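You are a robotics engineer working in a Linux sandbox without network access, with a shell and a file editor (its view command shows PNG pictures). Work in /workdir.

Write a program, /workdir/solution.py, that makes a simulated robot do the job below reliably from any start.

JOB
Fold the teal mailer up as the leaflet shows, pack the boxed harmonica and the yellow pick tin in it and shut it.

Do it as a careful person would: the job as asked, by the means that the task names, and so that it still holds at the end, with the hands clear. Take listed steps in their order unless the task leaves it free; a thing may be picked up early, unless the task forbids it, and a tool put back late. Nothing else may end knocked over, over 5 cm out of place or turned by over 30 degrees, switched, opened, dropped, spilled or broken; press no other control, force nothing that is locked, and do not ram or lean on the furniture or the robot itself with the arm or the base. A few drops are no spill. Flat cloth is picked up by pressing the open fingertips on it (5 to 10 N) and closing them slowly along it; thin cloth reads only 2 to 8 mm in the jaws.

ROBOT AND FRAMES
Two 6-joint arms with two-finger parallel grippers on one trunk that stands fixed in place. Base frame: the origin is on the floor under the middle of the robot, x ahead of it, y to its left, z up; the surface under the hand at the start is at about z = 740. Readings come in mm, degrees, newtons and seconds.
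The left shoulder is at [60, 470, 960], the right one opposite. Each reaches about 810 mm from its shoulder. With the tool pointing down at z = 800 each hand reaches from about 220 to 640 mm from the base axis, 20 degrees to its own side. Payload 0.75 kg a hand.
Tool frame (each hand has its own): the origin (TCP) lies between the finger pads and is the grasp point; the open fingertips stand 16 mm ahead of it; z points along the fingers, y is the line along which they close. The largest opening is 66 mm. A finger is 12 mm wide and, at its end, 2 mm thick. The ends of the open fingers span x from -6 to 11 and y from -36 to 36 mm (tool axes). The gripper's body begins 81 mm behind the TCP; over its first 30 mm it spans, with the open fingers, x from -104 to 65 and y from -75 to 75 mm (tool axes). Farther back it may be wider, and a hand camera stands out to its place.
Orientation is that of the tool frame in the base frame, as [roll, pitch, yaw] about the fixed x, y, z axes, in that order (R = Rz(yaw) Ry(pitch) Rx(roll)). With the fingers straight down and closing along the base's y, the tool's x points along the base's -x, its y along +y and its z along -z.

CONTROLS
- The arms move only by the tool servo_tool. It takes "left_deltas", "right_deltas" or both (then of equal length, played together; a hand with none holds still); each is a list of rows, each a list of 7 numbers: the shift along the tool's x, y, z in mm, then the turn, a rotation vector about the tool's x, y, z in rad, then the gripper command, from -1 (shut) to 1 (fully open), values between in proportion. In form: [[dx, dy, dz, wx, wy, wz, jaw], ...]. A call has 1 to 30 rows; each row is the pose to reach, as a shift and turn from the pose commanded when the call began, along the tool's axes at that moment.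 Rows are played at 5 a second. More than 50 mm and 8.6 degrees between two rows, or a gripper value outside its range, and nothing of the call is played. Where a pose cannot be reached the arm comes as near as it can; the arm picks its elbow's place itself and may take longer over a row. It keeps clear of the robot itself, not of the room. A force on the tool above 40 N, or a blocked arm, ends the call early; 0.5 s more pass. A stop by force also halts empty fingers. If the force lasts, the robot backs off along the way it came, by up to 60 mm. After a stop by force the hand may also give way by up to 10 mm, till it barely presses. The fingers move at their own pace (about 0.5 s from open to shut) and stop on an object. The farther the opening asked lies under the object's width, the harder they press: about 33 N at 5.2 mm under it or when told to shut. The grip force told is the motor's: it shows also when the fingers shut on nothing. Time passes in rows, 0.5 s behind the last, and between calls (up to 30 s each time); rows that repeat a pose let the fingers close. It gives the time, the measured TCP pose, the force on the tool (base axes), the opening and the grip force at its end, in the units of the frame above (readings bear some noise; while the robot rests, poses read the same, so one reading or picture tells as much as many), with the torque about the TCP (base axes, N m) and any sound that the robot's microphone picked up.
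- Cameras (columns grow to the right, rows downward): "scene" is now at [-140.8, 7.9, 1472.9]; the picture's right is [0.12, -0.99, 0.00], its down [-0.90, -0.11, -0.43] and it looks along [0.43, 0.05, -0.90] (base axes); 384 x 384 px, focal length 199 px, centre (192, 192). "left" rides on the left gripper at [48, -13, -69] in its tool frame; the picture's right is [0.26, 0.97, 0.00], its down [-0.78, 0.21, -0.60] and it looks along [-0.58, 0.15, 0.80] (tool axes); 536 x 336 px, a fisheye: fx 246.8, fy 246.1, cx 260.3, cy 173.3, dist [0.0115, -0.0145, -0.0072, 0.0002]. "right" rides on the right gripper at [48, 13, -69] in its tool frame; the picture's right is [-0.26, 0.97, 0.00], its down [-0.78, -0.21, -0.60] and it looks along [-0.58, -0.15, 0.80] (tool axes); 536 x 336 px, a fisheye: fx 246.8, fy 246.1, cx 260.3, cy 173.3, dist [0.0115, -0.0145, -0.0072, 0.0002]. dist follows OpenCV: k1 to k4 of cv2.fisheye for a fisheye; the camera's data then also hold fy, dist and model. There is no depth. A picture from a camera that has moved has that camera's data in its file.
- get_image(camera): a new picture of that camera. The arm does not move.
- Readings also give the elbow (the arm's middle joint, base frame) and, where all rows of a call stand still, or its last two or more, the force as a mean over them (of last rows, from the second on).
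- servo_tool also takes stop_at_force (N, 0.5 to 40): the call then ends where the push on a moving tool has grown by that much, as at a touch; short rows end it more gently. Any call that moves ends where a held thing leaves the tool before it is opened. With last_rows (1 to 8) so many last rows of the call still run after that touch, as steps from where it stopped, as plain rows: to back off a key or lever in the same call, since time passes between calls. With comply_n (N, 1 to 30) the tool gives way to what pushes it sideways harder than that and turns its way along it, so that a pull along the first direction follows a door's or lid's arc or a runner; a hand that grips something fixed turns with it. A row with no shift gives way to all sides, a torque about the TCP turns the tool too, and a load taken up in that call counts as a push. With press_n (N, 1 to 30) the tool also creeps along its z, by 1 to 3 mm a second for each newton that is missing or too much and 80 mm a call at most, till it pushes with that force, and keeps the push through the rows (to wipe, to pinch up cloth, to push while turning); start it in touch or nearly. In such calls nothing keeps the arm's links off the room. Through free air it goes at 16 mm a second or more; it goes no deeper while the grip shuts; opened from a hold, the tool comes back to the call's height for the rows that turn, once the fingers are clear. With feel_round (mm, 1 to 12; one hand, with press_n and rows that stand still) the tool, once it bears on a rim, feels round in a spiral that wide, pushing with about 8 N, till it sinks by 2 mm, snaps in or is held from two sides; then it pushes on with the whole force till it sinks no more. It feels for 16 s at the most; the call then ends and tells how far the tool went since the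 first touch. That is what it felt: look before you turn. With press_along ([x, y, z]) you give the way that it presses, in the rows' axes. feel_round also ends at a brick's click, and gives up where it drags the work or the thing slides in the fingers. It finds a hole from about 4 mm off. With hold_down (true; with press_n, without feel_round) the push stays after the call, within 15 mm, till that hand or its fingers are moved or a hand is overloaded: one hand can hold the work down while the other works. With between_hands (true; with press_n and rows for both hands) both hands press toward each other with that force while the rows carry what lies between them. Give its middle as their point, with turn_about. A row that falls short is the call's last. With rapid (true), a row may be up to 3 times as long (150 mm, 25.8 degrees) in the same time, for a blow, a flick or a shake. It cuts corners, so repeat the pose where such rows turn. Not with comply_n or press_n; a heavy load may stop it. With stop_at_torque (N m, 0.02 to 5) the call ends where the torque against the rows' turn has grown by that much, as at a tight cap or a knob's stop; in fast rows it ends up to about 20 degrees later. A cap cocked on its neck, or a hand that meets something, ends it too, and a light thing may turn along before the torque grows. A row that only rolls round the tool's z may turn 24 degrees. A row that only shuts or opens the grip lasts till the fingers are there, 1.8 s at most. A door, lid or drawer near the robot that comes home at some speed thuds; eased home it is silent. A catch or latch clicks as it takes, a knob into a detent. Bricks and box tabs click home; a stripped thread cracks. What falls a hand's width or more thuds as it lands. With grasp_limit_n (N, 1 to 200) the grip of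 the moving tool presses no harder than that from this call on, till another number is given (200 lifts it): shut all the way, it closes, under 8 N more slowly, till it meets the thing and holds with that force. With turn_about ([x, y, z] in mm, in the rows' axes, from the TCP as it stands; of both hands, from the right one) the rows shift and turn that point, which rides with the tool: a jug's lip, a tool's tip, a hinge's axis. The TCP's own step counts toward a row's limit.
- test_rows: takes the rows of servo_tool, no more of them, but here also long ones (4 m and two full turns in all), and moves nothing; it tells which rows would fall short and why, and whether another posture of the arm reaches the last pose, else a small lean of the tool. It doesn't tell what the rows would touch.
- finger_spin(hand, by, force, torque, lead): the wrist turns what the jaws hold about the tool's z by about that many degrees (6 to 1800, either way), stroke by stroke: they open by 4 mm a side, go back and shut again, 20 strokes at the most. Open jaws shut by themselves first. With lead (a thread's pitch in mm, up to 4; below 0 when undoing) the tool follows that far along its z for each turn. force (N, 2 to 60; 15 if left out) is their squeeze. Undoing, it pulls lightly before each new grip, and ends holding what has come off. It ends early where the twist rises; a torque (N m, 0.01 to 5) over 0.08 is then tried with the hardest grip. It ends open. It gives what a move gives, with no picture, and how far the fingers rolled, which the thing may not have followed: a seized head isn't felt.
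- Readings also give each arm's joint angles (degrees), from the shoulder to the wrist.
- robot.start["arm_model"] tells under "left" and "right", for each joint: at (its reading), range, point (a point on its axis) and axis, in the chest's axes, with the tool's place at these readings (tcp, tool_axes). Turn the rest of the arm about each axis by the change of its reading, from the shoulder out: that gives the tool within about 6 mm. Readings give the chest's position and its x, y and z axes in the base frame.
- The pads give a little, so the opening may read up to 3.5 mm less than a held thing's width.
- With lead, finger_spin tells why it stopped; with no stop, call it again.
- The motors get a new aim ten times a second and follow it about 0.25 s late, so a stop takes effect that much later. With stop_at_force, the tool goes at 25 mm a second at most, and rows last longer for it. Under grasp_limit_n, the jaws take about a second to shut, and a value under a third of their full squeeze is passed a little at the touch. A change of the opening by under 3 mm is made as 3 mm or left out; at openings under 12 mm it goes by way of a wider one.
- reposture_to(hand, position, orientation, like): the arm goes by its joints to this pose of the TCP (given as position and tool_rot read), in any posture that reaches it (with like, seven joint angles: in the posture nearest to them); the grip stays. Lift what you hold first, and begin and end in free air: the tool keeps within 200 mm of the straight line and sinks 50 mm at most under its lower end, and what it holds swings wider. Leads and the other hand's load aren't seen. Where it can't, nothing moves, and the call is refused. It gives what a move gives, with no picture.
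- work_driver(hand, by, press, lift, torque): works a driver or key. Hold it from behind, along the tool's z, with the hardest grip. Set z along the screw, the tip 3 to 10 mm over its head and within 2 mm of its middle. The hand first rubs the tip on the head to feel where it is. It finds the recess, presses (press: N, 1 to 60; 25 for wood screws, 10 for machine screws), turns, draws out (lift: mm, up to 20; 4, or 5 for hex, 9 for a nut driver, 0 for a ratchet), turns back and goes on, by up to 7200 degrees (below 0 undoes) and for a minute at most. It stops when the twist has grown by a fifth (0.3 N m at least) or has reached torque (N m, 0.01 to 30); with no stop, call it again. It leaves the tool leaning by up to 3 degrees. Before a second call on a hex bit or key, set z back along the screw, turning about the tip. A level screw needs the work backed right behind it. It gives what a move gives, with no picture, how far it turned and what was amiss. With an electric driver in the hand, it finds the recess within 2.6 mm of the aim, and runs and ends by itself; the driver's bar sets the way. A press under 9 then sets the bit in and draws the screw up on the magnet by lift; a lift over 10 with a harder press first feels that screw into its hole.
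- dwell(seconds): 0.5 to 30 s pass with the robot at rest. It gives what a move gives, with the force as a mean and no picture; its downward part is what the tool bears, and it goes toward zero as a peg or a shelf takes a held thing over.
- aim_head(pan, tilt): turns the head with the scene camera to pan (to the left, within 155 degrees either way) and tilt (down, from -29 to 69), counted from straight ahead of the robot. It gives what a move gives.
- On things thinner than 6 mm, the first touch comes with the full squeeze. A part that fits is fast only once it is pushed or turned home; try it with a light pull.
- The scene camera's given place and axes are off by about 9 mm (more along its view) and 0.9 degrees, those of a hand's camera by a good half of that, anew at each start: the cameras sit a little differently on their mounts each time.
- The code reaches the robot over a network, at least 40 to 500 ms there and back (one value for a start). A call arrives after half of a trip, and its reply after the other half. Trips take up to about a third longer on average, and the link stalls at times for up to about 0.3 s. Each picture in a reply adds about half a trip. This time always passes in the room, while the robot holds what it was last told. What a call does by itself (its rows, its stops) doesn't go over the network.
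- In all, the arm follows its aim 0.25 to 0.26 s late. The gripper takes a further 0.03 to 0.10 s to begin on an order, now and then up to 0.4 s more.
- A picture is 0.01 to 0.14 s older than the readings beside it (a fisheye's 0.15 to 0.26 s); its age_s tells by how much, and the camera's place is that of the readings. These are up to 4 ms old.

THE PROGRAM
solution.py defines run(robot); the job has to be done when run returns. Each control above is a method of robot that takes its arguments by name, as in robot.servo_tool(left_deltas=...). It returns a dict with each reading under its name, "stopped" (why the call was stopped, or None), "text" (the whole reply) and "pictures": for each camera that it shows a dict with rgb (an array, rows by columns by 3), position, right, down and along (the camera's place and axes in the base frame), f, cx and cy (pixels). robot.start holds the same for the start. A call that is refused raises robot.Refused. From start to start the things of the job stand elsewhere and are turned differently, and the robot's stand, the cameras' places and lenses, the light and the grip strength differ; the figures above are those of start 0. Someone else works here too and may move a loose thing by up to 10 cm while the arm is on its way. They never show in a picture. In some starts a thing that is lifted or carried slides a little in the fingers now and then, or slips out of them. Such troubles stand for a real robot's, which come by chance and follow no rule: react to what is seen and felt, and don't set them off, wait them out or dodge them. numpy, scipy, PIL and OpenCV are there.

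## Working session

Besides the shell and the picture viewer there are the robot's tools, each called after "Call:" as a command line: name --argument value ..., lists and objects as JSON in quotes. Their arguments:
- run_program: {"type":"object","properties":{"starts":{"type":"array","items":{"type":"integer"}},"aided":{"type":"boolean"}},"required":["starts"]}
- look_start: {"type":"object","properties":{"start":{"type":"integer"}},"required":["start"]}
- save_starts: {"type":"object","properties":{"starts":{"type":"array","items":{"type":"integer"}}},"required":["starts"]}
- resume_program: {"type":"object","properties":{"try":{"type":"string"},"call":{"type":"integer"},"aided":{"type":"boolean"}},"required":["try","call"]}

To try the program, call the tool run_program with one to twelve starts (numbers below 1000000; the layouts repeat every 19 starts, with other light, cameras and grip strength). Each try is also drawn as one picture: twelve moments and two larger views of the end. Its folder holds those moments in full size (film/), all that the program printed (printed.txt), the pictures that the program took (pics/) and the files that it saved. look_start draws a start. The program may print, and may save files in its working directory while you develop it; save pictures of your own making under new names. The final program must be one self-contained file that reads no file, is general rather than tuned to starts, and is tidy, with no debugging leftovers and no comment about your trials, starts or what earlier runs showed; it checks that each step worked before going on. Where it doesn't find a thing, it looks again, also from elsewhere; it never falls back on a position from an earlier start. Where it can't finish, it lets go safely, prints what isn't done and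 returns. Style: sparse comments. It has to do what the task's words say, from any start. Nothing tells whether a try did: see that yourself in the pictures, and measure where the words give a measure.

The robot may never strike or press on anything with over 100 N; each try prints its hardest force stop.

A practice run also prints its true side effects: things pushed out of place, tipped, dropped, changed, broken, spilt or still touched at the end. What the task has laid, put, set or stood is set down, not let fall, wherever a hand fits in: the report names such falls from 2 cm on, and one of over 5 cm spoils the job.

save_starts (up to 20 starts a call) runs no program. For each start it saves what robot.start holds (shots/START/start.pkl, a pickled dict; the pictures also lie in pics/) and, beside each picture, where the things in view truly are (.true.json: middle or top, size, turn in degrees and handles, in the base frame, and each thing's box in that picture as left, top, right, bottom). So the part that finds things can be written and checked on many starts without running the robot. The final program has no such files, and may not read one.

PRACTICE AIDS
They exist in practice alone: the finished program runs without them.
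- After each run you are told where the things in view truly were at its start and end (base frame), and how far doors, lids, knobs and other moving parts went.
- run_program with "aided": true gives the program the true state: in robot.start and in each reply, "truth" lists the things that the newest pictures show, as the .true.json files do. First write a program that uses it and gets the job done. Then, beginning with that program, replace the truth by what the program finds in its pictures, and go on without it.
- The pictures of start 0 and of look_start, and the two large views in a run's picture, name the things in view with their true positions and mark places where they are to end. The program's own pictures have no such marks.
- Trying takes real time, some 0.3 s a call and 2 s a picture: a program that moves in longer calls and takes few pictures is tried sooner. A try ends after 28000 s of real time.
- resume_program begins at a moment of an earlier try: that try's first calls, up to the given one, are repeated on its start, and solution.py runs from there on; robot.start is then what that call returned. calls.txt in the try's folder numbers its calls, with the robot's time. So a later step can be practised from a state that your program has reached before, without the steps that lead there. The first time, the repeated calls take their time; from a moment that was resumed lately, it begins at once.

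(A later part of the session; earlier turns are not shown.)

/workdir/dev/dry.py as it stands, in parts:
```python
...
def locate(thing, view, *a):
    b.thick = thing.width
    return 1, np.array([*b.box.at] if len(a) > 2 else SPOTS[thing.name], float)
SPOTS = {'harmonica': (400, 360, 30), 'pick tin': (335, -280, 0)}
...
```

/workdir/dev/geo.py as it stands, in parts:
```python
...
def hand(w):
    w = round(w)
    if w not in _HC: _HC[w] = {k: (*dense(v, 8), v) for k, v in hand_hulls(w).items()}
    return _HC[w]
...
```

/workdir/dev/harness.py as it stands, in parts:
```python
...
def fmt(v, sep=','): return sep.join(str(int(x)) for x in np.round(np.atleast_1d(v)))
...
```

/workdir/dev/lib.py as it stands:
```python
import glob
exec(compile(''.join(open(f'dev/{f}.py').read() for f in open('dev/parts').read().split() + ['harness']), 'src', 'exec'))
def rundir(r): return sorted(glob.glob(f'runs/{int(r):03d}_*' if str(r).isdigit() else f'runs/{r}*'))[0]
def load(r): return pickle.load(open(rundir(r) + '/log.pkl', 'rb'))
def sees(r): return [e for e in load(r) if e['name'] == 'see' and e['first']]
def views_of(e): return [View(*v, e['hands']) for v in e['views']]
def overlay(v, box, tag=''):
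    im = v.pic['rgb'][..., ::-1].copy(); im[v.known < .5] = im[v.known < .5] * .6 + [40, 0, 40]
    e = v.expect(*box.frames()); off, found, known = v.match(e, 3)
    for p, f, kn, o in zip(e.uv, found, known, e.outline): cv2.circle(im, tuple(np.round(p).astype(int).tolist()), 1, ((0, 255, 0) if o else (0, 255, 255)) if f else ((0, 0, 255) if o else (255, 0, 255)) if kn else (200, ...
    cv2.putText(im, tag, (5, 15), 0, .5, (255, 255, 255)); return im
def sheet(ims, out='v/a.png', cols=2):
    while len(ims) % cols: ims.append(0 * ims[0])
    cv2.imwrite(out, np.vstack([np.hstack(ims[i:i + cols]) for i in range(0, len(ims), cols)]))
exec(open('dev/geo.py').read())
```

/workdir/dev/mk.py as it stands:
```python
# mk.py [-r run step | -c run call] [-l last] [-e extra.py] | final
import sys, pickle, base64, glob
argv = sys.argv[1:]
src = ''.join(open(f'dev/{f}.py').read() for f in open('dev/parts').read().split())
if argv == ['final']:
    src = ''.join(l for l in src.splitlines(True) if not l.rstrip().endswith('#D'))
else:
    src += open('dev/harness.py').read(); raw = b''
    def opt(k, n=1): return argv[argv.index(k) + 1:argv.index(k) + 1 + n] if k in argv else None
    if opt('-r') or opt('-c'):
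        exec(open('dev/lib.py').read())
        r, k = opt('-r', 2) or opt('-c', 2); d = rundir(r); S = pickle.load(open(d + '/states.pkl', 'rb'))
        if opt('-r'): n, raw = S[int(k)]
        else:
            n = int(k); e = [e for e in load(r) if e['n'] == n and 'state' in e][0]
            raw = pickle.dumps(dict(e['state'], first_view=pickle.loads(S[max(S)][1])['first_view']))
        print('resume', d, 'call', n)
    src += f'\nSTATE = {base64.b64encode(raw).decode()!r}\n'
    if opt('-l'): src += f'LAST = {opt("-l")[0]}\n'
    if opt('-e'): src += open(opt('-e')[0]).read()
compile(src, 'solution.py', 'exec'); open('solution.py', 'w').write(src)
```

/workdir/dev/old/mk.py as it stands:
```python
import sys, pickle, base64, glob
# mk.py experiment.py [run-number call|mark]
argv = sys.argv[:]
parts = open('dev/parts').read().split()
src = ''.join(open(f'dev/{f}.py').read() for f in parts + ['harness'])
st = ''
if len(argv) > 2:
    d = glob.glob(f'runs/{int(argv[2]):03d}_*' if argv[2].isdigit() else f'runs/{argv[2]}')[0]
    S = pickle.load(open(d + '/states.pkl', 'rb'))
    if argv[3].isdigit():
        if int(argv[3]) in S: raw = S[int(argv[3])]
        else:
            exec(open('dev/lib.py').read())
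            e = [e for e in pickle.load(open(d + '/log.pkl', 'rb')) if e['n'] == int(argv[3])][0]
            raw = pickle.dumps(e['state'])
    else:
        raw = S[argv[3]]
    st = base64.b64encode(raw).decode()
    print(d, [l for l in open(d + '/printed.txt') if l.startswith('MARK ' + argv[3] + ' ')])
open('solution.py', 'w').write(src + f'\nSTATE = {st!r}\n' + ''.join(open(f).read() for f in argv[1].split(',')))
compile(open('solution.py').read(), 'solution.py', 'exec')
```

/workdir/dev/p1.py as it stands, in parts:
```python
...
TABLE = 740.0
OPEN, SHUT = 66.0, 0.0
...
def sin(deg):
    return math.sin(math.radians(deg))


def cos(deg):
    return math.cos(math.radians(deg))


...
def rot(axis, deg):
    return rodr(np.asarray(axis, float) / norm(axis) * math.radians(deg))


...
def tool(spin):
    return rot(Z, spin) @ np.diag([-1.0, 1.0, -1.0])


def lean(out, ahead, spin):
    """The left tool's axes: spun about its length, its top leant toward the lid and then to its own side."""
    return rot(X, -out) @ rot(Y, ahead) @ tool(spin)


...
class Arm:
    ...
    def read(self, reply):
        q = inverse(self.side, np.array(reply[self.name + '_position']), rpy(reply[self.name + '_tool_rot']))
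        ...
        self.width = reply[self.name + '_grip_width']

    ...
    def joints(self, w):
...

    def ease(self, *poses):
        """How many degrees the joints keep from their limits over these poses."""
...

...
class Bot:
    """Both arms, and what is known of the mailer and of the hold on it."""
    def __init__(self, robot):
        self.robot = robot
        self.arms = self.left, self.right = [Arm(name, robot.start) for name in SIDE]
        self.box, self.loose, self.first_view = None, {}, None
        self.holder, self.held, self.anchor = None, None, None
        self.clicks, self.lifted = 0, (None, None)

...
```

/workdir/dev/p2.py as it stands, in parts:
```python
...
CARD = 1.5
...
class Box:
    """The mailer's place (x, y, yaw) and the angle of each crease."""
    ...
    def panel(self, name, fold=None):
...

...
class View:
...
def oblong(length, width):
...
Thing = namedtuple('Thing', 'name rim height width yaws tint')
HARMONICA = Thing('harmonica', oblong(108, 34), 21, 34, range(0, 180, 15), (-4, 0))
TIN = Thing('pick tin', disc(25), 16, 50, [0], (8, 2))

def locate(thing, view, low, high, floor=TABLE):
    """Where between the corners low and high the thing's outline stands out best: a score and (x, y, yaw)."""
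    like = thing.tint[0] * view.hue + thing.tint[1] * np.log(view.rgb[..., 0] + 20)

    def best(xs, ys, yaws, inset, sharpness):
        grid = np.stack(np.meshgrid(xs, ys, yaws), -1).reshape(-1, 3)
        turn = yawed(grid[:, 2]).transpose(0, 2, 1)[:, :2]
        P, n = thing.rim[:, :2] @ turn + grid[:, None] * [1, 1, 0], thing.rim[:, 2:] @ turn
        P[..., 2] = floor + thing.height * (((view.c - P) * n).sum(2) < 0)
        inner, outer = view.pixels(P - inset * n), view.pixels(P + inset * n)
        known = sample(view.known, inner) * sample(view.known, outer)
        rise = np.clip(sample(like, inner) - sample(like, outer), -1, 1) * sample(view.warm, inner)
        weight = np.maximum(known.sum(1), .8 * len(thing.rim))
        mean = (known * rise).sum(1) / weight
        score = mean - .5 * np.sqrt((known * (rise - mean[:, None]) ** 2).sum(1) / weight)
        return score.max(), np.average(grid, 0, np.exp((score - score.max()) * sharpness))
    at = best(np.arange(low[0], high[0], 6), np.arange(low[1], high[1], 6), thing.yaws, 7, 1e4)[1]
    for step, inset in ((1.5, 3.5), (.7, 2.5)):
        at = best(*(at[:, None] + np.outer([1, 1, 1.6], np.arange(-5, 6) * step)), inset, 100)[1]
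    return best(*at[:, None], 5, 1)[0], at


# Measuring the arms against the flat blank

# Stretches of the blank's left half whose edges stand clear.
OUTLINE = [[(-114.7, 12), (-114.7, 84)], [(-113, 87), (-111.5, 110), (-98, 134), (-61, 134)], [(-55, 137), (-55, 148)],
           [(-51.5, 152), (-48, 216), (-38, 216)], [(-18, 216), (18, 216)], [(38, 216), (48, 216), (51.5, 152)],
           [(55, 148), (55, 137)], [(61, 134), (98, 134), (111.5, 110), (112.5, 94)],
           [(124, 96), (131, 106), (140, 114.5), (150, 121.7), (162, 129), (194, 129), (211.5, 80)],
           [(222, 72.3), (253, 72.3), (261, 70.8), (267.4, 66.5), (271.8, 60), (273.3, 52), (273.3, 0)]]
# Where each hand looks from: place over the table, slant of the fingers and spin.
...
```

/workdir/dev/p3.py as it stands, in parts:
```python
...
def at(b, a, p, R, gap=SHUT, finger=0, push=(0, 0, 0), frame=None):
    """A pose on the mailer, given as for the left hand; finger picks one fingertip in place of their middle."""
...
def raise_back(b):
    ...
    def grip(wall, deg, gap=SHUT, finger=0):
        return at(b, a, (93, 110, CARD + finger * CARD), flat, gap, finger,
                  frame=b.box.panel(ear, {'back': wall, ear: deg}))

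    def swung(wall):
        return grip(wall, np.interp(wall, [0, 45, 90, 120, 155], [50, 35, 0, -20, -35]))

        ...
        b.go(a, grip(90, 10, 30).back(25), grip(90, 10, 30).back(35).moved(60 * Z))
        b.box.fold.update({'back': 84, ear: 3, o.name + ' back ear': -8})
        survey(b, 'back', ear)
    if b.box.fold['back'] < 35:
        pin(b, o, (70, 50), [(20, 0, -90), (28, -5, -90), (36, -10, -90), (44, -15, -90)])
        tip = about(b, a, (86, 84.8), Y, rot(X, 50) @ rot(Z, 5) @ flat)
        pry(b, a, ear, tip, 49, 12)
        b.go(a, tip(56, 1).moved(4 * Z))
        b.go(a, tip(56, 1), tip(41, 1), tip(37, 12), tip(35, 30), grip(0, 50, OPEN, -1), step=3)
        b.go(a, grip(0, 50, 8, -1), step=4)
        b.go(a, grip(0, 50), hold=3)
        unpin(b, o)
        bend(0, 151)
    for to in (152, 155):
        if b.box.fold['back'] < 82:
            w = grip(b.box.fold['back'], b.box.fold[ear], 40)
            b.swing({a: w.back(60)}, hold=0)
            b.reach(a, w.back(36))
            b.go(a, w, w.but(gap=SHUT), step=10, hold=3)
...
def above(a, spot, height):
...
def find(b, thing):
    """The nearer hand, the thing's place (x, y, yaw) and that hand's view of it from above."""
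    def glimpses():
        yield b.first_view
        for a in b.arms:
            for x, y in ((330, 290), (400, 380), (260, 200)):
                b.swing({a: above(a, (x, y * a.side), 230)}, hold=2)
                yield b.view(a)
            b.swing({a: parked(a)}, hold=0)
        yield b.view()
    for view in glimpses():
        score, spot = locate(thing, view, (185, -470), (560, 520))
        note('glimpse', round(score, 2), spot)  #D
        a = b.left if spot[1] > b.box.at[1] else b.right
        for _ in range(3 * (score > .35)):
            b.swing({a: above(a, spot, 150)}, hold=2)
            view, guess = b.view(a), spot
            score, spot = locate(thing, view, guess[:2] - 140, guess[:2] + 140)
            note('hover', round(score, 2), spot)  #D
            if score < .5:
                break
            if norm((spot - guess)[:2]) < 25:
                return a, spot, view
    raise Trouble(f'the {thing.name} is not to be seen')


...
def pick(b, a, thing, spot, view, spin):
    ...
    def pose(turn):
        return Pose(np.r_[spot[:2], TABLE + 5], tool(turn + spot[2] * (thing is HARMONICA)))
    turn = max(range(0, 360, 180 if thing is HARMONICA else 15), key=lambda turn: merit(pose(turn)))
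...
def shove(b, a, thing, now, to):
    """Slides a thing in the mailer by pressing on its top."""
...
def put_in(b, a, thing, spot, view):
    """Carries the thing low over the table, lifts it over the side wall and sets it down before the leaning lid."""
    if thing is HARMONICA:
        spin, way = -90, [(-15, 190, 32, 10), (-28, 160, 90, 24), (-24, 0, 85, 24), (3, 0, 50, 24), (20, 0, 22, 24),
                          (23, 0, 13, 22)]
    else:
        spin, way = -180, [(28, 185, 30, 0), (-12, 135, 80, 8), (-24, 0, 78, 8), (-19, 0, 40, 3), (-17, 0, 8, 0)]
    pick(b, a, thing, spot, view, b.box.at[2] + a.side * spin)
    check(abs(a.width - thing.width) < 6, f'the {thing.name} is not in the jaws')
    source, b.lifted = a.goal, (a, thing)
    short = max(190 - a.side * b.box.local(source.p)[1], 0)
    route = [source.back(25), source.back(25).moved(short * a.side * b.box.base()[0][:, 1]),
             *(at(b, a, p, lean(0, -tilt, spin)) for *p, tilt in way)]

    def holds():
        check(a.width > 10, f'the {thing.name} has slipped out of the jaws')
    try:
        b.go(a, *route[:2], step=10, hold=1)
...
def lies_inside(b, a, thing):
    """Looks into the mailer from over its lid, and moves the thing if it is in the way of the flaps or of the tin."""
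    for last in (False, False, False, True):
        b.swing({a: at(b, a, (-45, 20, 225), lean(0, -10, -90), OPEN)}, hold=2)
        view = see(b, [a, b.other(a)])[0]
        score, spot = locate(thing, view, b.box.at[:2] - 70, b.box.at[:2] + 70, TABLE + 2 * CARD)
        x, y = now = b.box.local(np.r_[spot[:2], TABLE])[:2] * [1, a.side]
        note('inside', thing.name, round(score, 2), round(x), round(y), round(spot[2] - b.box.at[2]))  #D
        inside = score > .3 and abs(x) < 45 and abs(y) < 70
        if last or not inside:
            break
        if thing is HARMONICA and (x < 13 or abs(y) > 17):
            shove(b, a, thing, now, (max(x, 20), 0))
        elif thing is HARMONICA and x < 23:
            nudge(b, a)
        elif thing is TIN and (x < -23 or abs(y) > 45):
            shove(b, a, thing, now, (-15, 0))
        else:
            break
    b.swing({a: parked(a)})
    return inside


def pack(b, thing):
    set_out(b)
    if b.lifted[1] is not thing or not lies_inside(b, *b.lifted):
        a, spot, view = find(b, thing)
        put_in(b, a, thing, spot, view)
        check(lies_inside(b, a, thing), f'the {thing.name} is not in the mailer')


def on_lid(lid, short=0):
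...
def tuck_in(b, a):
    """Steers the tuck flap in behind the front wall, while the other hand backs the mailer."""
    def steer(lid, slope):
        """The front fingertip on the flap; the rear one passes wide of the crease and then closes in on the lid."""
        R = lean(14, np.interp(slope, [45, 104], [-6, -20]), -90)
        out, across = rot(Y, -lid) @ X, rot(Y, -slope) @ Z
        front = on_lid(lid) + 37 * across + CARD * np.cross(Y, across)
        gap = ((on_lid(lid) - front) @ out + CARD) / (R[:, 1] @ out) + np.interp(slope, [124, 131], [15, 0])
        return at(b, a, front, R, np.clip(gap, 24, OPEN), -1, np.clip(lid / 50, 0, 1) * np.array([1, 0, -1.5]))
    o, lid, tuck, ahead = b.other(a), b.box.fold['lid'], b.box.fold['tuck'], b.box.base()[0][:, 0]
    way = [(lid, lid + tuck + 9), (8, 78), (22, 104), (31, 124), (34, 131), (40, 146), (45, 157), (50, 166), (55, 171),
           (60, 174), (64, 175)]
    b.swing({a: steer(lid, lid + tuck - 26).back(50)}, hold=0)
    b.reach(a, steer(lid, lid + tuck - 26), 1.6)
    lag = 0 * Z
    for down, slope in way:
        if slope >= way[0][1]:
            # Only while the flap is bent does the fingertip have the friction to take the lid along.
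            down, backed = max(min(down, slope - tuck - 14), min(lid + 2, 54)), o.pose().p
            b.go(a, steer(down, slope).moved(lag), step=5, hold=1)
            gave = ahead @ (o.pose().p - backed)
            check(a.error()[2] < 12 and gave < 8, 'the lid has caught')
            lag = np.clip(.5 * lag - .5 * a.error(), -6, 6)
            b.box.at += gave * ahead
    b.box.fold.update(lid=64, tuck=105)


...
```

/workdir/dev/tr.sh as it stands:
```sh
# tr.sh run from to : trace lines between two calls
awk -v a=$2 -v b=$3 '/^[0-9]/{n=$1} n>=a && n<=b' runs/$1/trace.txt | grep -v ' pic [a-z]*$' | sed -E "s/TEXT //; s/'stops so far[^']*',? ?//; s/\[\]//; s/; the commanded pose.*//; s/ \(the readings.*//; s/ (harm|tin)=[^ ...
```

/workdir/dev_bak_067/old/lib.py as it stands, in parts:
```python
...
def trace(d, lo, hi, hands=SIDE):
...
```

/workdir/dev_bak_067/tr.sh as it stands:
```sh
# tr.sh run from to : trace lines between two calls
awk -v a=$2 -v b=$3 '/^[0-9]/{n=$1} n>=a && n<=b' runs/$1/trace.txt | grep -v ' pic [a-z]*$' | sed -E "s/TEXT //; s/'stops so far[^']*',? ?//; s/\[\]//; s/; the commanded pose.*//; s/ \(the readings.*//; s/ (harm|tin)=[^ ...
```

View /workdir/v/a.png

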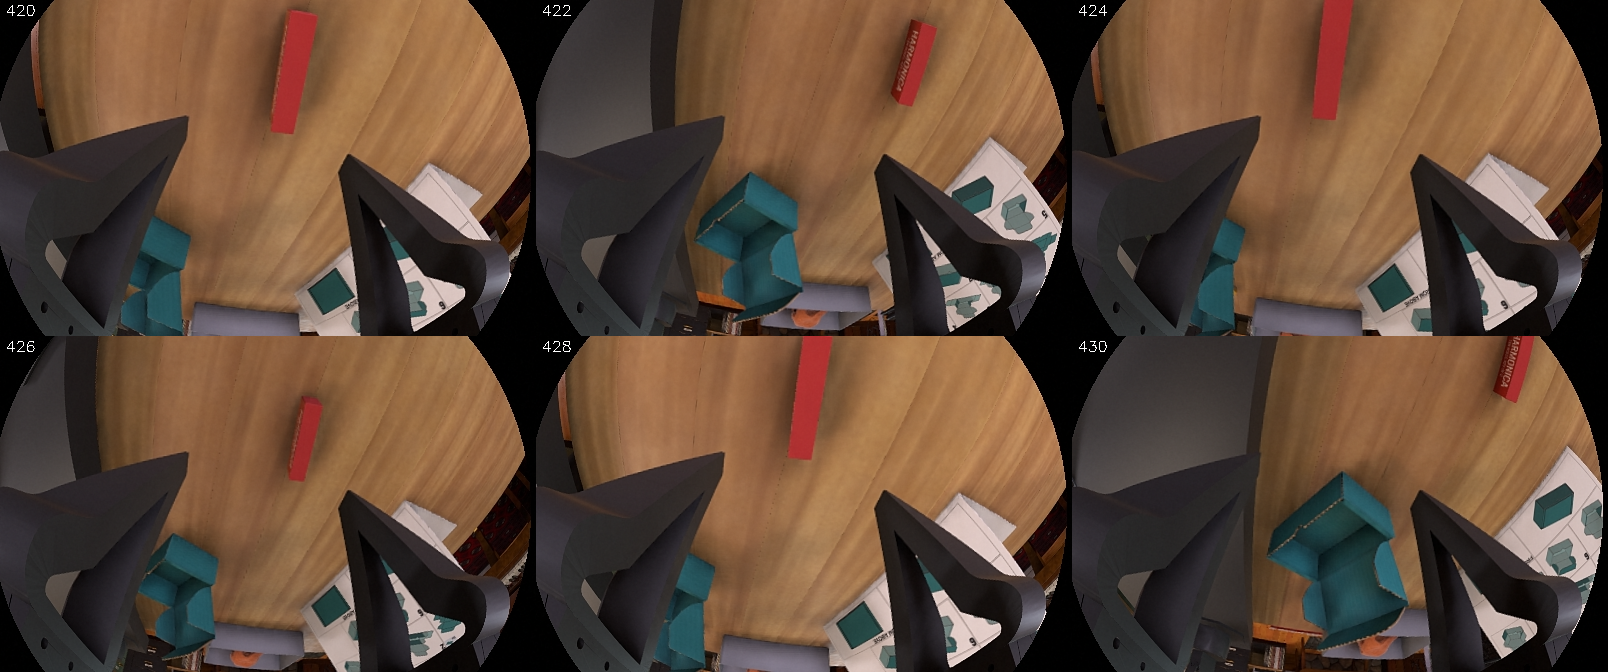

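```bash
cd /workdir && cat > dev/th.py <<'E'
exec(open('dev/lib.py').read())
class Fake: start = pickle.load(open('shots/4/start.pkl', 'rb'))
b = Bot(Fake); a = b.left
for ang, e0, gx, gy in ((35, 50, 88, 110), (40, 50, 93, 110), (40, 47, 93, 113), (40, 45, 93, 114), (38, 48, 96, 113)):
    ear, z = a.name + ' back ear', -np.array([sin(ang), cos(ang), 0]); flat = np.array([np.cross(Z, z), Z, z]).T
    def grip(wall, deg, gap=SHUT, finger=0): return at(b, a, (gx, gy, CARD + finger * CARD), flat, gap, finger, frame=b.box.panel(ear, {'back': wall, ear: deg}))
    out = []
    for d in ((0, 0, 0), (0, 0, 7), (0, 0, -7), (18, 0, 0), (-18, 0, 0), (0, 18, 0), (0, -18, 0)):
        b.box = Box(np.add([348, -20, 47], d)); out.append(f'{a.ease(grip(0, e0, OPEN, -1)):.0f}/{a.ease(grip(0, e0)):.0f}')
    b.box = Box([348, -20, 47]); w = grip(0, e0)
    low = [(k, fmt(min(V @ w.R.T + w.p - TABLE * Z, key=lambda p: p[2]))) for k, (P, eq, V) in hand(3).items() if k in ('rail', 'cam')]
    b.box = Box([385, -8, 0]); w = grip(90, 0)
    print(ang, e0, gx, gy, *out, low, fmt(min(hand(3)['mount'][2] @ w.R.T + w.p - TABLE * Z, key=lambda p: p[2])))
for place in ((305, -32, -30), (295, -32, -34), (315, -25, -26), (329, -71, -33)):
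  b.box = Box(place); out = []
  for ah in (-6, -12, -20):
    for back in (0, 20, 35, 50):
        lid, slope = -17, 14; across = rot(Y, -slope) @ Z
        w = at(b, a, on_lid(lid) + 37 * across, lean(14, ah, -90), 60, -1).back(back)
        out.append(f'{a.ease(w):.0f}')
    out.append('|')
  print(place, *out)
E
python3 dev/th.py; grep -h -B1 'raise_back:11[56][0-9] [lr]19' runs/0{72,83}*/trace.txt | head -0; python3 - <<'E'
import glob,re
o=[]
for f in sorted(glob.glob('/workdir/runs/0[6-8]*/trace.txt')):
    t=open(f).read()
    if '== 2' not in t or '== 3' not in t: continue
    t=t.split('== 2')[1].split('== 3')[0]
    m=re.findall(r'# see 1 far8 \S+ (\S+)',t)
    if m: o.append(m[-1])
print(*o)
E
```

```text
35 50 88 110 10/19 18/27 4/12 7/16 13/23 12/21 8/17 [('rail', '304,232,27'), ('cam', '372,211,27')] 462,256,13
40 50 93 110 8/16 15/24 2/9 5/13 11/19 10/18 6/14 [('rail', '314,237,22'), ('cam', '381,212,20')] 462,257,31
40 47 93 113 14/23 22/30 8/15 11/19 17/26 16/24 13/21 [('rail', '312,239,18'), ('cam', '379,214,20')] 462,260,31
40 45 93 114 19/27 26/34 12/19 16/24 22/30 20/28 17/25 [('rail', '311,240,15'), ('cam', '378,215,19')] 462,261,31
38 48 96 113 13/22 20/29 6/14 10/18 16/25 15/23 11/20 [('rail', '311,240,22'), ('cam', '379,217,23')] 462,260,29
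(305, -32, -30) -99 -99 -99 -99 | -99 -99 -99 -99 | 20 22 22 22 |
(295, -32, -34) -99 -99 -99 -99 | -99 -99 -99 -99 | 21 22 22 23 |
(315, -25, -26) -99 -99 -99 -99 | -99 -99 -99 -99 | 24 25 25 25 |
(329, -71, -33) -99 -99 -99 -99 | -99 -99 -99 -99 | -99 -99 -99 -99 |
345,4,-45 351,9,-43 363,-25,43 352,16,-42 353,-11,43 354,-14,43 346,-9,45 349,-13,44 357,16,-43 347,19,-44 351,-10,44 345,15,-44 364,23,-49 350,-18,44 365,-20,48 363,-25,47 352,-21,47 363,-22,44 363,-16,50 358,9,-48 353,-23,50 364,-17,47 362,20,-46 362,-12,47
```

```bash
cd /workdir && cat > dev/th.py <<'E'
exec(open('dev/lib.py').read())
class Fake: start = pickle.load(open('shots/4/start.pkl', 'rb'))
b = Bot(Fake); a = b.left
for place in ((305, -32, -30), (313, -41, -30), (329, -71, -33)):
  b.box = Box(place); out = []
  for ou, ah in ((14, -20), (24, -20), (24, -12), (30, -12), (36, -12), (36, -6)):
    for lid, slope, back in ((-17, 14, 40), (-17, 14, 0), (-15, 50, 0)):
        across = rot(Y, -slope) @ Z
        w = at(b, a, on_lid(lid) + 37 * across, lean(ou, ah, -90), 60, -1).back(back)
        q = a.joints(w); out.append('--' if q is None else f'{q[2]:.0f}/{a.ease(w):.0f}')
    out.append('|')
  print(place, *out)
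E
python3 dev/th.py
```

```text
(305, -32, -30) 44/22 42/20 56/34 | 56/34 53/31 64/42 | 36/14 35/13 51/29 | 45/23 43/21 57/35 | 52/30 49/27 61/39 | 35/13 34/12 51/29 |
(313, -41, -30) 36/14 33/11 50/28 | 50/28 47/25 59/37 | 23/1 -- 44/22 | 37/15 34/12 51/29 | 45/23 42/20 56/34 | -- -- 44/22 |
(329, -71, -33) -- -- -- | -- -- 37/15 | -- -- -- | -- -- -- | -- -- 27/5 | -- -- -- |
```

```bash
cd /workdir && python3 - <<'E'
s=open('dev/p3.py').read()
def rep(a,b,n=1):
    global s
    assert s.count(a)==n,(a,s.count(a)); s=s.replace(a,b)
rep("(93, 110, CARD + finger * CARD)","(93, 111, CARD + finger * CARD)")
rep("[50, 35, 0, -20, -35]","[48, 35, 0, -20, -35]")
rep("grip(0, 50, OPEN, -1)","grip(0, 48, OPEN, -1)"); rep("grip(0, 50, 8, -1)","grip(0, 48, 8, -1)"); rep("grip(0, 50), hold=3","grip(0, 48), hold=3")
rep("""        R = lean(14, np.interp(slope, [45, 104], [-6, -20]), -90)
        out, across = rot(Y, -lid) @ X, rot(Y, -slope) @ Z
""","""        R, out, across = lean(20, -20, -90), rot(Y, -lid) @ X, rot(Y, -slope) @ Z
""")
rep("steer(lid, lid + tuck - 26).back(50)","steer(lid, lid + tuck - 26).back(40)")
# a harmonica on its edge
rep("thing is HARMONICA","thing is not TIN",s.count("thing is HARMONICA"))
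rep('''    """The nearer hand, the thing's place (x, y, yaw) and that hand's view of it from above."""''',
    '''    """The nearer hand, the thing as it lies, its place (x, y, yaw) and that hand's view of it from above."""''')
rep("score, spot = locate(thing, view, guess[:2] - 140, guess[:2] + 140)","score, spot, lying = make_out(thing, view, guess[:2], 140)")
rep("return a, spot, view","return a, lying, spot, view")
rep("""        score, spot = locate(thing, view, b.box.at[:2] - 70, b.box.at[:2] + 70, TABLE + 2 * CARD)""",
    """        score, spot, lying = make_out(thing, view, b.box.at[:2], 70, TABLE + 2 * CARD)""")
rep("shove(b, a, thing, now, (max(x, 20), 0))","shove(b, a, lying, now, (max(x, 20), 0))")
rep("""    if b.lifted[1] is not thing or not lies_inside(b, *b.lifted):
        a, spot, view = find(b, thing)
        put_in(b, a, thing, spot, view)
""","""    if thing.name not in b.lifted or not lies_inside(b, b.lifted[thing.name], thing):
        a, lying, spot, view = find(b, thing)
        put_in(b, a, lying, spot, view)
""")
rep("source, b.lifted = a.goal, (a, thing)","source, b.lifted[thing.name] = a.goal, a")
open('dev/p3.py','w').write(s)
s=open('dev/p1.py').read()
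rep("self.clicks, self.lifted = 0, (None, None)","self.clicks, self.lifted = 0, {}")
open('dev/p1.py','w').write(s)
s=open('dev/p2.py').read()
rep("TIN = Thing(","ON_EDGE = HARMONICA._replace(rim=oblong(108, 21), height=34, width=21)\nTIN = Thing(")
rep("""    return best(*at[:, None], 5, 1)[0], at

""","""    return best(*at[:, None], 5, 1)[0], at


def make_out(thing, view, near, within, floor=TABLE):
    \"\"\"Score, place and the thing as it lies: a harmonica that is not seen flat may stand on its edge.\"\"\"
    finds = [(*locate(thing, view, near - within, near + within, floor), thing)]
    if thing is HARMONICA and finds[0][0] < .5:
        finds.append((*locate(ON_EDGE, view, near - within, near + within, floor), ON_EDGE))
    return max(finds, key=lambda find: find[0])

""")
open('dev/p2.py','w').write(s)
E
grep -n "is not TIN\|is TIN" dev/p3.py | cut -c1-150; cat > dev/x_lift.py <<'E'
_main = main
def main(b):
    if not isinstance(b.lifted, dict): b.lifted = {}
    _main(b)
E
python3 dev/dry.py 'FING=True; LIM=6; steps(12,12)' | grep -v pried;  python3 dev/mk.py -r 083_start61 12 -e dev/x_lift.py
```

```text
558:        return Pose(np.r_[spot[:2], TABLE + 5], tool(turn + spot[2] * (thing is not TIN)))
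559:    turn = max(range(0, 360, 180 if thing is not TIN else 15), key=lambda turn: merit(pose(turn)))
595:    if thing is not TIN:
627:    if thing is not TIN:
650:        if thing is not TIN and (x < 13 or abs(y) > 17):
652:        elif thing is not TIN and x < 23:
654:        elif thing is TIN and (x < -23 or abs(y) > 45):
resume runs/083_start61 call 539Traceback (most recent call last):
  File "/workdir/dev/dry.py", line 48, in <module>
    exec(sys.argv[1])
    ~~~~^^^^^^^^^^^^^
  File "<string>", line 1, in <module>
  File "/workdir/dev/dry.py", line 47, in steps
    f(b, *args)
    ~^^^^^^^^^^
  File "src", line 1578, in pack
  File "src", line 1512, in put_in
  File "src", line 1477, in pick
  File "src", line 28, in check
    if f.f_code.co_name == 'pry': b.box.fold[f.f_locals['name']] += 11
        ^^^^^^^^^^^^^^^^^^^^^^^^
Trouble: the harmonica has been moved
```

```bash
cd /workdir && python3 - <<'E'
s=open('dev/p3.py').read()
def rep(a,b,n=1):
    global s
    assert s.count(a)==n,(a,s.count(a)); s=s.replace(a,b)
rep("if thing is not TIN and (x < 13","if thing is HARMONICA and (x < 13")
rep("elif thing is not TIN and x < 23","elif thing is HARMONICA and x < 23")
rep("tool(turn + spot[2] * (thing is not TIN))","tool(turn if thing is TIN else turn + spot[2])")
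rep("180 if thing is not TIN else 15","15 if thing is TIN else 180")
rep("""    if thing is not TIN:
        spin, way = -90, [(-15, 190, 32, 10), (-28, 160, 90, 24), (-24, 0, 85, 24), (3, 0, 50, 24), (20, 0, 22, 24),
                          (23, 0, 13, 22)]
    else:
        spin, way = -180, [(28, 185, 30, 0), (-12, 135, 80, 8), (-24, 0, 78, 8), (-19, 0, 40, 3), (-17, 0, 8, 0)]
""","""    if thing is TIN:
        spin, way = -180, [(28, 185, 30, 0), (-12, 135, 80, 8), (-24, 0, 78, 8), (-19, 0, 40, 3), (-17, 0, 8, 0)]
    else:
        spin, way = -90, [(-15, 190, 32, 10), (-28, 160, 90, 24), (-24, 0, 85, 24), (3, 0, 50, 24), (20, 0, 22, 24),
                          (23, 0, 13, 22)]
""")
open('dev/p3.py','w').write(s)
s=open('dev/dry.py').read()
rep("if len(a) > 2 else","if len(a) > 2 and a[2] > TABLE else")
open('dev/dry.py','w').write(s)
E
python3 dev/dry.py 'FING=True; LIM=6; steps(12,12)' | grep -v pried;  python3 dev/mk.py -r 083_start61 12 -e dev/x_lift.py
```

```text
== 12 shut the lid
338 shut_lid:1631 r 7 {'r:f+/back': -3, 'r:f-/back': -1, 'r:cam/lid': 4}
342 tuck_in:1604 l 5 {'l:f-/tuck': 1}
343 tuck_in:1604 l 12 {'l:f+/tuck': -4}
344 tuck_in:1604 l 8 {'l:f+/tuck': -5}
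353 shut_lid:1635 l 5 {'l:f+/lid': -2, 'l:f-/tuck': 2}
354 shut_lid:1638 l 11 {'l:f+/lid': -4}
355 shut_lid:1640 l 5 {'l:f+/lid': 0}
resume runs/083_start61 call 539
```

Call:
resume_program --try "083_start61" --call 539 --aided true

```text
start 61: the program ran to its end; ended at 1109 s after 30 calls; force stops 0; side effects: none; picture: runs/084_start61/film.png
truly, at the start (base frame, mm): teal mailer middle [334.0, 8.0, 741.0], turned -81.0 degrees; boxed harmonica middle [427.0, 414.0, 750.0], turned -150.0 degrees; teal mailer inside top [338.0, 9.0, 743.0], turned -81.0 degrees; yellow pick tin middle [335.0, -280.0, 748.0], turned -90.0 degrees; teal mailer left inner wall middle [306.0, 192.0, 741.0], turned to 0.0 degrees (shut 90.0, open 0.0); teal mailer left back ear middle [399.0, 128.0, 741.0], turned to 0.0 degrees (shut 90.0, open 0.0); teal mailer left wall top middle [311.0, 159.0, 741.0], turned to 0.0 degrees (shut 90.0, open 0.0); teal mailer left outer wall middle [316.0, 126.0, 741.0], turned to -0.0 degrees (shut 90.0, open 0.0); teal mailer left lid wing middle [484.0, 132.0, 741.0], turned to 0.0 degrees (shut 90.0, open 0.0); teal mailer right outer wall middle [352.0, -109.0, 741.0], turned to -0.0 degrees (shut 90.0, open 0.0); teal mailer right wall top middle [358.0, -143.0, 741.0], turned to 0.0 degrees (shut 90.0, open 0.0); teal mailer right front ear middle [269.0, -111.0, 741.0], turned to -0.0 degrees (shut 90.0, open 0.0); teal mailer right inner wall middle [363.0, -176.0, 741.0], turned to 0.0 degrees (shut 90.0, open 0.0); teal mailer right back ear middle [432.0, -86.0, 741.0], turned to 0.0 degrees (shut 90.0, open 0.0); teal mailer left front ear middle [236.0, 103.0, 741.0], turned to -0.0 degrees (shut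 90.0, open 0.0); teal mailer back wall middle [417.0, 21.0, 741.0], turned to -0.0 degrees (shut 90.0, open 0.0)
truly, at the end (base frame, mm): teal mailer right wall top middle [259.0, -113.0, 802.0], turned to 94.0 degrees (shut 90.0, open 0.0); teal mailer right outer wall middle [258.0, -116.0, 772.0], turned to 89.6 degrees (shut 90.0, open 0.0); teal mailer right lid wing middle [265.0, -105.0, 778.0], turned to 95.2 degrees (shut 90.0, open 0.0); teal mailer right inner wall middle [261.0, -110.0, 772.0], turned to 85.4 degrees (shut 90.0, open 0.0); teal mailer left wall top middle [342.0, 36.0, 802.0], turned to 91.8 degrees (shut 90.0, open 0.0); teal mailer back wall middle [347.0, -65.0, 772.0], turned to 91.2 degrees (shut 90.0, open 0.0); teal mailer lid middle [301.0, -39.0, 800.0], turned to 91.4 degrees (shut 90.0, open 0.0); teal mailer left outer wall middle [344.0, 38.0, 772.0], turned to 89.6 degrees (shut 90.0, open 0.0); teal mailer left inner wall middle [340.0, 32.0, 772.0], turned to 87.5 degrees (shut 90.0, open 0.0); orange t-shirt middle [556.0, -435.0, 776.0], its own corners (two of the hem, then the upper outer ends) [[560.0, -514.0, 745.0], [552.0, -442.0, 745.0], [654.0, -386.0, 745.0], [479.0, -490.0, 745.0]], the middle of its top edge [578.0, -351.0, 749.0], 20% lying open; shirt basket middle [565.0, -438.0, 785.0], turned 0.0 degrees; teal mailer front wall middle [254.0, -13.0, 772.0], turned to 89.2 degrees (shut 90.0, open 0.0)
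truly, parts that move: teal mailer left inner wall turns from 90 (shut) to 0 (open) degrees: 0 at the start, 0 to 108 on the way, 87.5 at the end; teal mailer left back ear turns from 90 (shut) to 0 (open) degrees: 0 at the start, -29.9 to 146.4 on the way, 89.5 at the end; teal mailer left wall top turns from 90 (shut) to 0 (open) degrees: 0 at the start, 0 to 99.4 on the way, 91.8 at the end; teal mailer left outer wall turns from 90 (shut) to 0 (open) degrees: -0 at the start, -0.7 to 90.4 on the way, 89.6 at the end; teal mailer left lid wing turns from 90 (shut) to 0 (open) degrees: 0 at the start, -0.7 to 162.5 on the way, 94.5 at the end; teal mailer right outer wall turns from 90 (shut) to 0 (open) degrees: -0 at the start, -0.4 to 90.5 on the way, 89.6 at the end; teal mailer right wall top turns from 90 (shut) to 0 (open) degrees: 0 at the start, 0 to 95.2 on the way, 94 at the end; teal mailer right front ear turns from 90 (shut) to 0 (open) degrees: -0 at the start, -29.9 to 144.7 on the way, 89.5 at the end
END
```

```bash
cd /workdir; D=$(ls runs | tail -1); bash dev/tr.sh $D 0 999 | grep -E 'tuck_in|TROUBLE|shut_lid:16[23]|see' | cut -c1-120 | head -40; python3 dev/mk.py -c 083_start61 588 -e dev/x_lift.py
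```

```text
   # see 2 far16 348/358-3 307,-37,-29 jump -1,1,0 err 2,4,1 *Lw=91(95) *Rw=95(95)
543 shut_lid:1629 r25:99,-58,98 e-1,2,-2 w55.6
544 shut_lid:1630 r5:74,2,49 e0,2,1 w55.6
547 shut_lid:1631 r7:56,0,39 e2,0,-3 w55.6 box=303/-40/-29/0/0
548 shut_lid:1632 l9:-26,156,133 e-6,-4,-7 w65.8 box=302/-40/-29/0/0
   # see 1 far16 171/172-0 304,-35,-29 jump -3,2,0 err 2,5,0 *lid=-15(-14) *tuck=57(57)
550 tuck_in:1597 l9:73,24,237 e-2,-3,-3 w37.7 box=302/-39/-29/0/0
551 tuck_in:1598 l3:89,13,205 e0,-1,0 w37.7
552 tuck_in:1604 l5:75,15,198 e1,0,1 w54.9 lid=-9 tuck=60
553 tuck_in:1604 l11:30,15,184 e1,0,2 w51.5 B=91 lid=9 tuck=70
554 tuck_in:1604 l9:4,16,163 e2,1,4 w51.5 lid=23 tuck=79
555 tuck_in:1604 l6:-5,16,142 e2,1,4 w54.6 lid=33 tuck=93
556 tuck_in:1604 l4:-14,15,133 e3,1,4 w39.8 lid=36 tuck=98
557 tuck_in:1604 l4:-17,14,116 e1,1,1 w40.0 lid=45 tuck=108
558 tuck_in:1604 l3:-19,14,107 e0,1,0 w40.0 lid=50 tuck=112
559 tuck_in:1604 l3:-18,14,100 e0,0,1 w40.3 lid=52 tuck=117
560 tuck_in:1604 l3:-17,14,96 e2,0,4 w44.2 box=302/-40/-29/0/0
561 tuck_in:1604 l3:-19,14,86 e1,0,3 w48.9 lid=60 tuck=114
562 tuck_in:1604 l3:-20,14,81 e1,0,4 w52.8 lid=63 tuck=111
563 shut_lid:1635 l5:-23,18,85 e4,6,0 w66.0 lid=64 tuck=105
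564 shut_lid:1638 l11:-29,18,66 e3,5,-1 w65.5 box=301/-39/-29/0/0 lid=91 tuck=88
   # see 2 far16 248/250-1 303,-35,-29 jump 0,0,0 err 2,4,0 *lid=92(91)
resume runs/083_start61 call 588
```

```bash
cd /workdir; python3 dev/mk.py -c 083_start61 586 -e dev/x_lift.py
```

```text
resume runs/083_start61 call 586
```

Call:
resume_program --try "083_start61" --call 586 --aided true

```text
start 61: the program ran to its end; ended at 1375 s after 178 calls; force stops 1, the hardest at 44 N; side effects: none; picture: runs/085_start61/film.png
truly, at the start (base frame, mm): teal mailer middle [334.0, 8.0, 741.0], turned -81.0 degrees; boxed harmonica middle [427.0, 414.0, 750.0], turned -150.0 degrees; teal mailer inside top [338.0, 9.0, 743.0], turned -81.0 degrees; yellow pick tin middle [335.0, -280.0, 748.0], turned -90.0 degrees; teal mailer left inner wall middle [306.0, 192.0, 741.0], turned to 0.0 degrees (shut 90.0, open 0.0); teal mailer left back ear middle [399.0, 128.0, 741.0], turned to 0.0 degrees (shut 90.0, open 0.0); teal mailer left wall top middle [311.0, 159.0, 741.0], turned to 0.0 degrees (shut 90.0, open 0.0); teal mailer left outer wall middle [316.0, 126.0, 741.0], turned to -0.0 degrees (shut 90.0, open 0.0); teal mailer left lid wing middle [484.0, 132.0, 741.0], turned to 0.0 degrees (shut 90.0, open 0.0); teal mailer right outer wall middle [352.0, -109.0, 741.0], turned to -0.0 degrees (shut 90.0, open 0.0); teal mailer right wall top middle [358.0, -143.0, 741.0], turned to 0.0 degrees (shut 90.0, open 0.0); teal mailer right front ear middle [269.0, -111.0, 741.0], turned to -0.0 degrees (shut 90.0, open 0.0); teal mailer right inner wall middle [363.0, -176.0, 741.0], turned to 0.0 degrees (shut 90.0, open 0.0); teal mailer right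 back ear middle [432.0, -86.0, 741.0], turned to 0.0 degrees (shut 90.0, open 0.0); teal mailer left front ear middle [236.0, 103.0, 741.0], turned to -0.0 degrees (shut 90.0, open 0.0); teal mailer back wall middle [417.0, 21.0, 741.0], turned to -0.0 degrees (shut 90.0, open 0.0)
truly, at the end (base frame, mm): teal mailer right wall top middle [244.0, -108.0, 802.0], turned to 93.8 degrees (shut 90.0, open 0.0); teal mailer right outer wall middle [242.0, -111.0, 772.0], turned to 89.6 degrees (shut 90.0, open 0.0); teal mailer right lid wing middle [250.0, -100.0, 779.0], turned to 94.9 degrees (shut 90.0, open 0.0); teal mailer left wall top middle [327.0, 41.0, 802.0], turned to 91.2 degrees (shut 90.0, open 0.0); teal mailer back wall middle [332.0, -59.0, 772.0], turned to 91.1 degrees (shut 90.0, open 0.0); teal mailer lid middle [286.0, -34.0, 801.0], turned to 90.3 degrees (shut 90.0, open 0.0); teal mailer left outer wall middle [329.0, 44.0, 772.0], turned to 89.6 degrees (shut 90.0, open 0.0); teal mailer left inner wall middle [325.0, 37.0, 772.0], turned to 88.2 degrees (shut 90.0, open 0.0); orange t-shirt middle [556.0, -435.0, 776.0], its own corners (two of the hem, then the upper outer ends) [[560.0, -514.0, 745.0], [552.0, -442.0, 745.0], [654.0, -386.0, 745.0], [479.0, -490.0, 745.0]], the middle of its top edge [578.0, -351.0, 749.0], 20% lying open; shirt basket middle [565.0, -438.0, 785.0], turned 0.0 degrees; teal mailer front wall middle [239.0, -7.0, 772.0], turned to 89.3 degrees (shut 90.0, open 0.0)
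truly, parts that move: teal mailer left inner wall turns from 90 (shut) to 0 (open) degrees: 0 at the start, 0 to 88.2 on the way, 88.2 at the end; teal mailer left back ear turns from 90 (shut) to 0 (open) degrees: 0 at the start, 0 to 0 on the way, 0 at the end; teal mailer left wall top turns from 90 (shut) to 0 (open) degrees: 0 at the start, 0 to 92.5 on the way, 91.2 at the end; teal mailer left outer wall turns from 90 (shut) to 0 (open) degrees: -0 at the start, -0 to 89.8 on the way, 89.6 at the end; teal mailer left lid wing turns from 90 (shut) to 0 (open) degrees: 0 at the start, 0 to 94.6 on the way, 94.1 at the end; teal mailer right outer wall turns from 90 (shut) to 0 (open) degrees: -0 at the start, -0 to 89.6 on the way, 89.6 at the end; teal mailer right wall top turns from 90 (shut) to 0 (open) degrees: 0 at the start, 0 to 94 on the way, 93.8 at the end; teal mailer right front ear turns from 90 (shut) to 0 (open) degrees: -0 at the start, -0 to 89.5 on the way, 89.5 at the end
Trying to shut the lid: the lid does not stay shut
 at call 620
Trying to shut the lid: stopped in row 1 (left hand): the force on the tool passed its limit at 44 N (the readings are from after the stop); the commanded pose is now the measured one
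 at call 652
Trying to shut the lid: the lid does not stay shut
 at call 720
END
```

```bash
cd /workdir && D=$(ls runs | tail -1); bash dev/tr.sh $D 0 999 | grep -E 'tuck_in|TROUBLE|shut_lid:163[5-9]|see' | cut -c1-110 | head -30; python3 dev/mk.py -r 083_start60 10 -e dev/x_lift.py
```

```text
   # see 2 far16 332/352-3 298,-34,-30 jump 0,1,0 err 3,3,0 *Lw=91(94) *Rw=95(95)
   # see 1 far16 145/146-0 296,-32,-30 jump -2,2,0 err 2,4,0 *lid=-6(-6) *tuck=71(71) Lw=91(94)
598 tuck_in:1597 l10:46,26,236 e-3,-1,-2 w44.7
599 tuck_in:1598 l3:59,13,202 e-4,-1,-1 w44.7
603 tuck_in:1604 l5:46,15,185 e-6,0,-2 w55.4 lid=0 tuck=81
604 tuck_in:1604 l2:50,16,185 e-4,0,0 w55.4 lid=-2 tuck=84
605 tuck_in:1604 l11:7,19,161 e-5,4,-1 w52.5 lid=1 tuck=91
606 tuck_in:1604 l7:0,18,151 e1,5,9 w55.9 lid=6 tuck=119
607 tuck_in:1604 l5:-15,16,134 e-2,5,6 w39.8 tuck=124
608 tuck_in:1604 l4:-21,15,107 e-7,6,-7 w39.5 lid=-4 tuck=83
609 tuck_in:1604 l2:-15,14,106 e-2,4,-4 w39.5 box=293/-36/-30/1/0 lid=-5 tuck=79
610 tuck_in:1604 l3:-19,18,96 e-5,8,-7 w42.4 box=293/-36/-30/0/0 lid=-4
611 tuck_in:1604 l3:-21,15,91 e-7,6,-7 w42.4
612 tuck_in:1604 l3:-22,17,85 e-7,6,-7 w46.5 tuck=80
613 tuck_in:1604 l3:-22,18,80 e-7,7,-6 w50.4 box=293/-35/-30/0/0 tuck=86
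614 shut_lid:1635 l5:-34,17,81 e-6,5,-3 w65.8 box=281/-42/-30/9/9 lid=-6 tuck=105
615 shut_lid:1638 l11:-44,21,49 e-12,9,-17 w66.0 box=280/-42/-30/10/10 lid=-2 tuck=147
   # see 2 far16 298/302-1 274,-36,-30 jump -21,-4,0 err 2,4,0 *lid=-6(-3) Lw=91(94)
   # TROUBLE the lid does not stay shut
   # see 2 far16 305/309-1 274,-35,-30 jump 0,1,0 err 2,5,0 *F=90(89) *B=90(90) *lid=-3(-3) *tuck=74(75) *Lw=9
   # see 2 far16 307/310-1 274,-35,-30 jump 0,0,0 err 2,5,0 *Lw=92(94) *Rw=95(95)
   # see 2 far16 307/311-1 274,-35,-30 jump 0,0,0 err 2,5,0
   # see 1 far0 140/143-0 275,-35,-29 jump 1,0,1 err 3,5,1
   # TROUBLE stopped in row 1 (left hand): the force on the tool passed its limit at 44 N
   # see 2 far16 308/313-0 283,-53,-32 jump 8,-18,-4 err 2,5,1 *F=91(91) *B=90(90) *lid=-2(-3) *tuck=74(75) *L
   # see 2 far16 308/315-0 283,-54,-32 jump 0,0,0 err 2,4,1 *Lw=92(94) *Rw=94(95)
   # see 2 far16 306/312-0 283,-54,-32 jump 0,0,0 err 2,4,1
   # see 1 far0 84/92-0 284,-54,-31 jump 1,-1,1 err 3,4,2
   # see 2 far16 330/338-1 301,-31,-31 jump -4,1,-1 err 2,5,0
   # see 1 far16 144/150-0 301,-33,-31 jump 0,-2,0 err 3,3,0 *lid=5(-2) *tuck=116(75)
resume runs/083_start60 call 408
```

```bash
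cd /workdir; ls dev runs | tail -80; wc -l dev/p*.py
```

```text
060_start31
060_start35
061_start19
061_start23
061_start25
061_start28
061_start30
061_start32
061_start36
061_start37
062_start37
063_start28
064_start21
064_start29
064_start32
064_start33
064_start34
064_start37
065_start33
066_start37
067_start38
067_start39
067_start40
067_start41
067_start42
067_start43
067_start44
067_start45
067_start46
067_start47
068_start38
068_start39
068_start45
069_start45
070_start38
070_start39
070_start45
071_start38
071_start39
071_start45
072_start21
072_start28
072_start29
072_start32
072_start33
072_start34
072_start37
072_start45
073_start45
074_start45
075_start21
075_start28
075_start29
075_start33
075_start39
075_start45
076_start21
077_start48
077_start49
077_start50
077_start51
077_start52
077_start53
077_start54
077_start55
077_start56
077_start57
078_start50
079_start50
080_start50
081_start50
082_start50
083_start58
083_start59
083_start60
083_start61
083_start62
083_start69
084_start61
085_start61
  378 dev/p1.py
  534 dev/p2.py
  779 dev/p3.py
   11 dev/probe.py
    8 dev/pv.py
 1710 total
```

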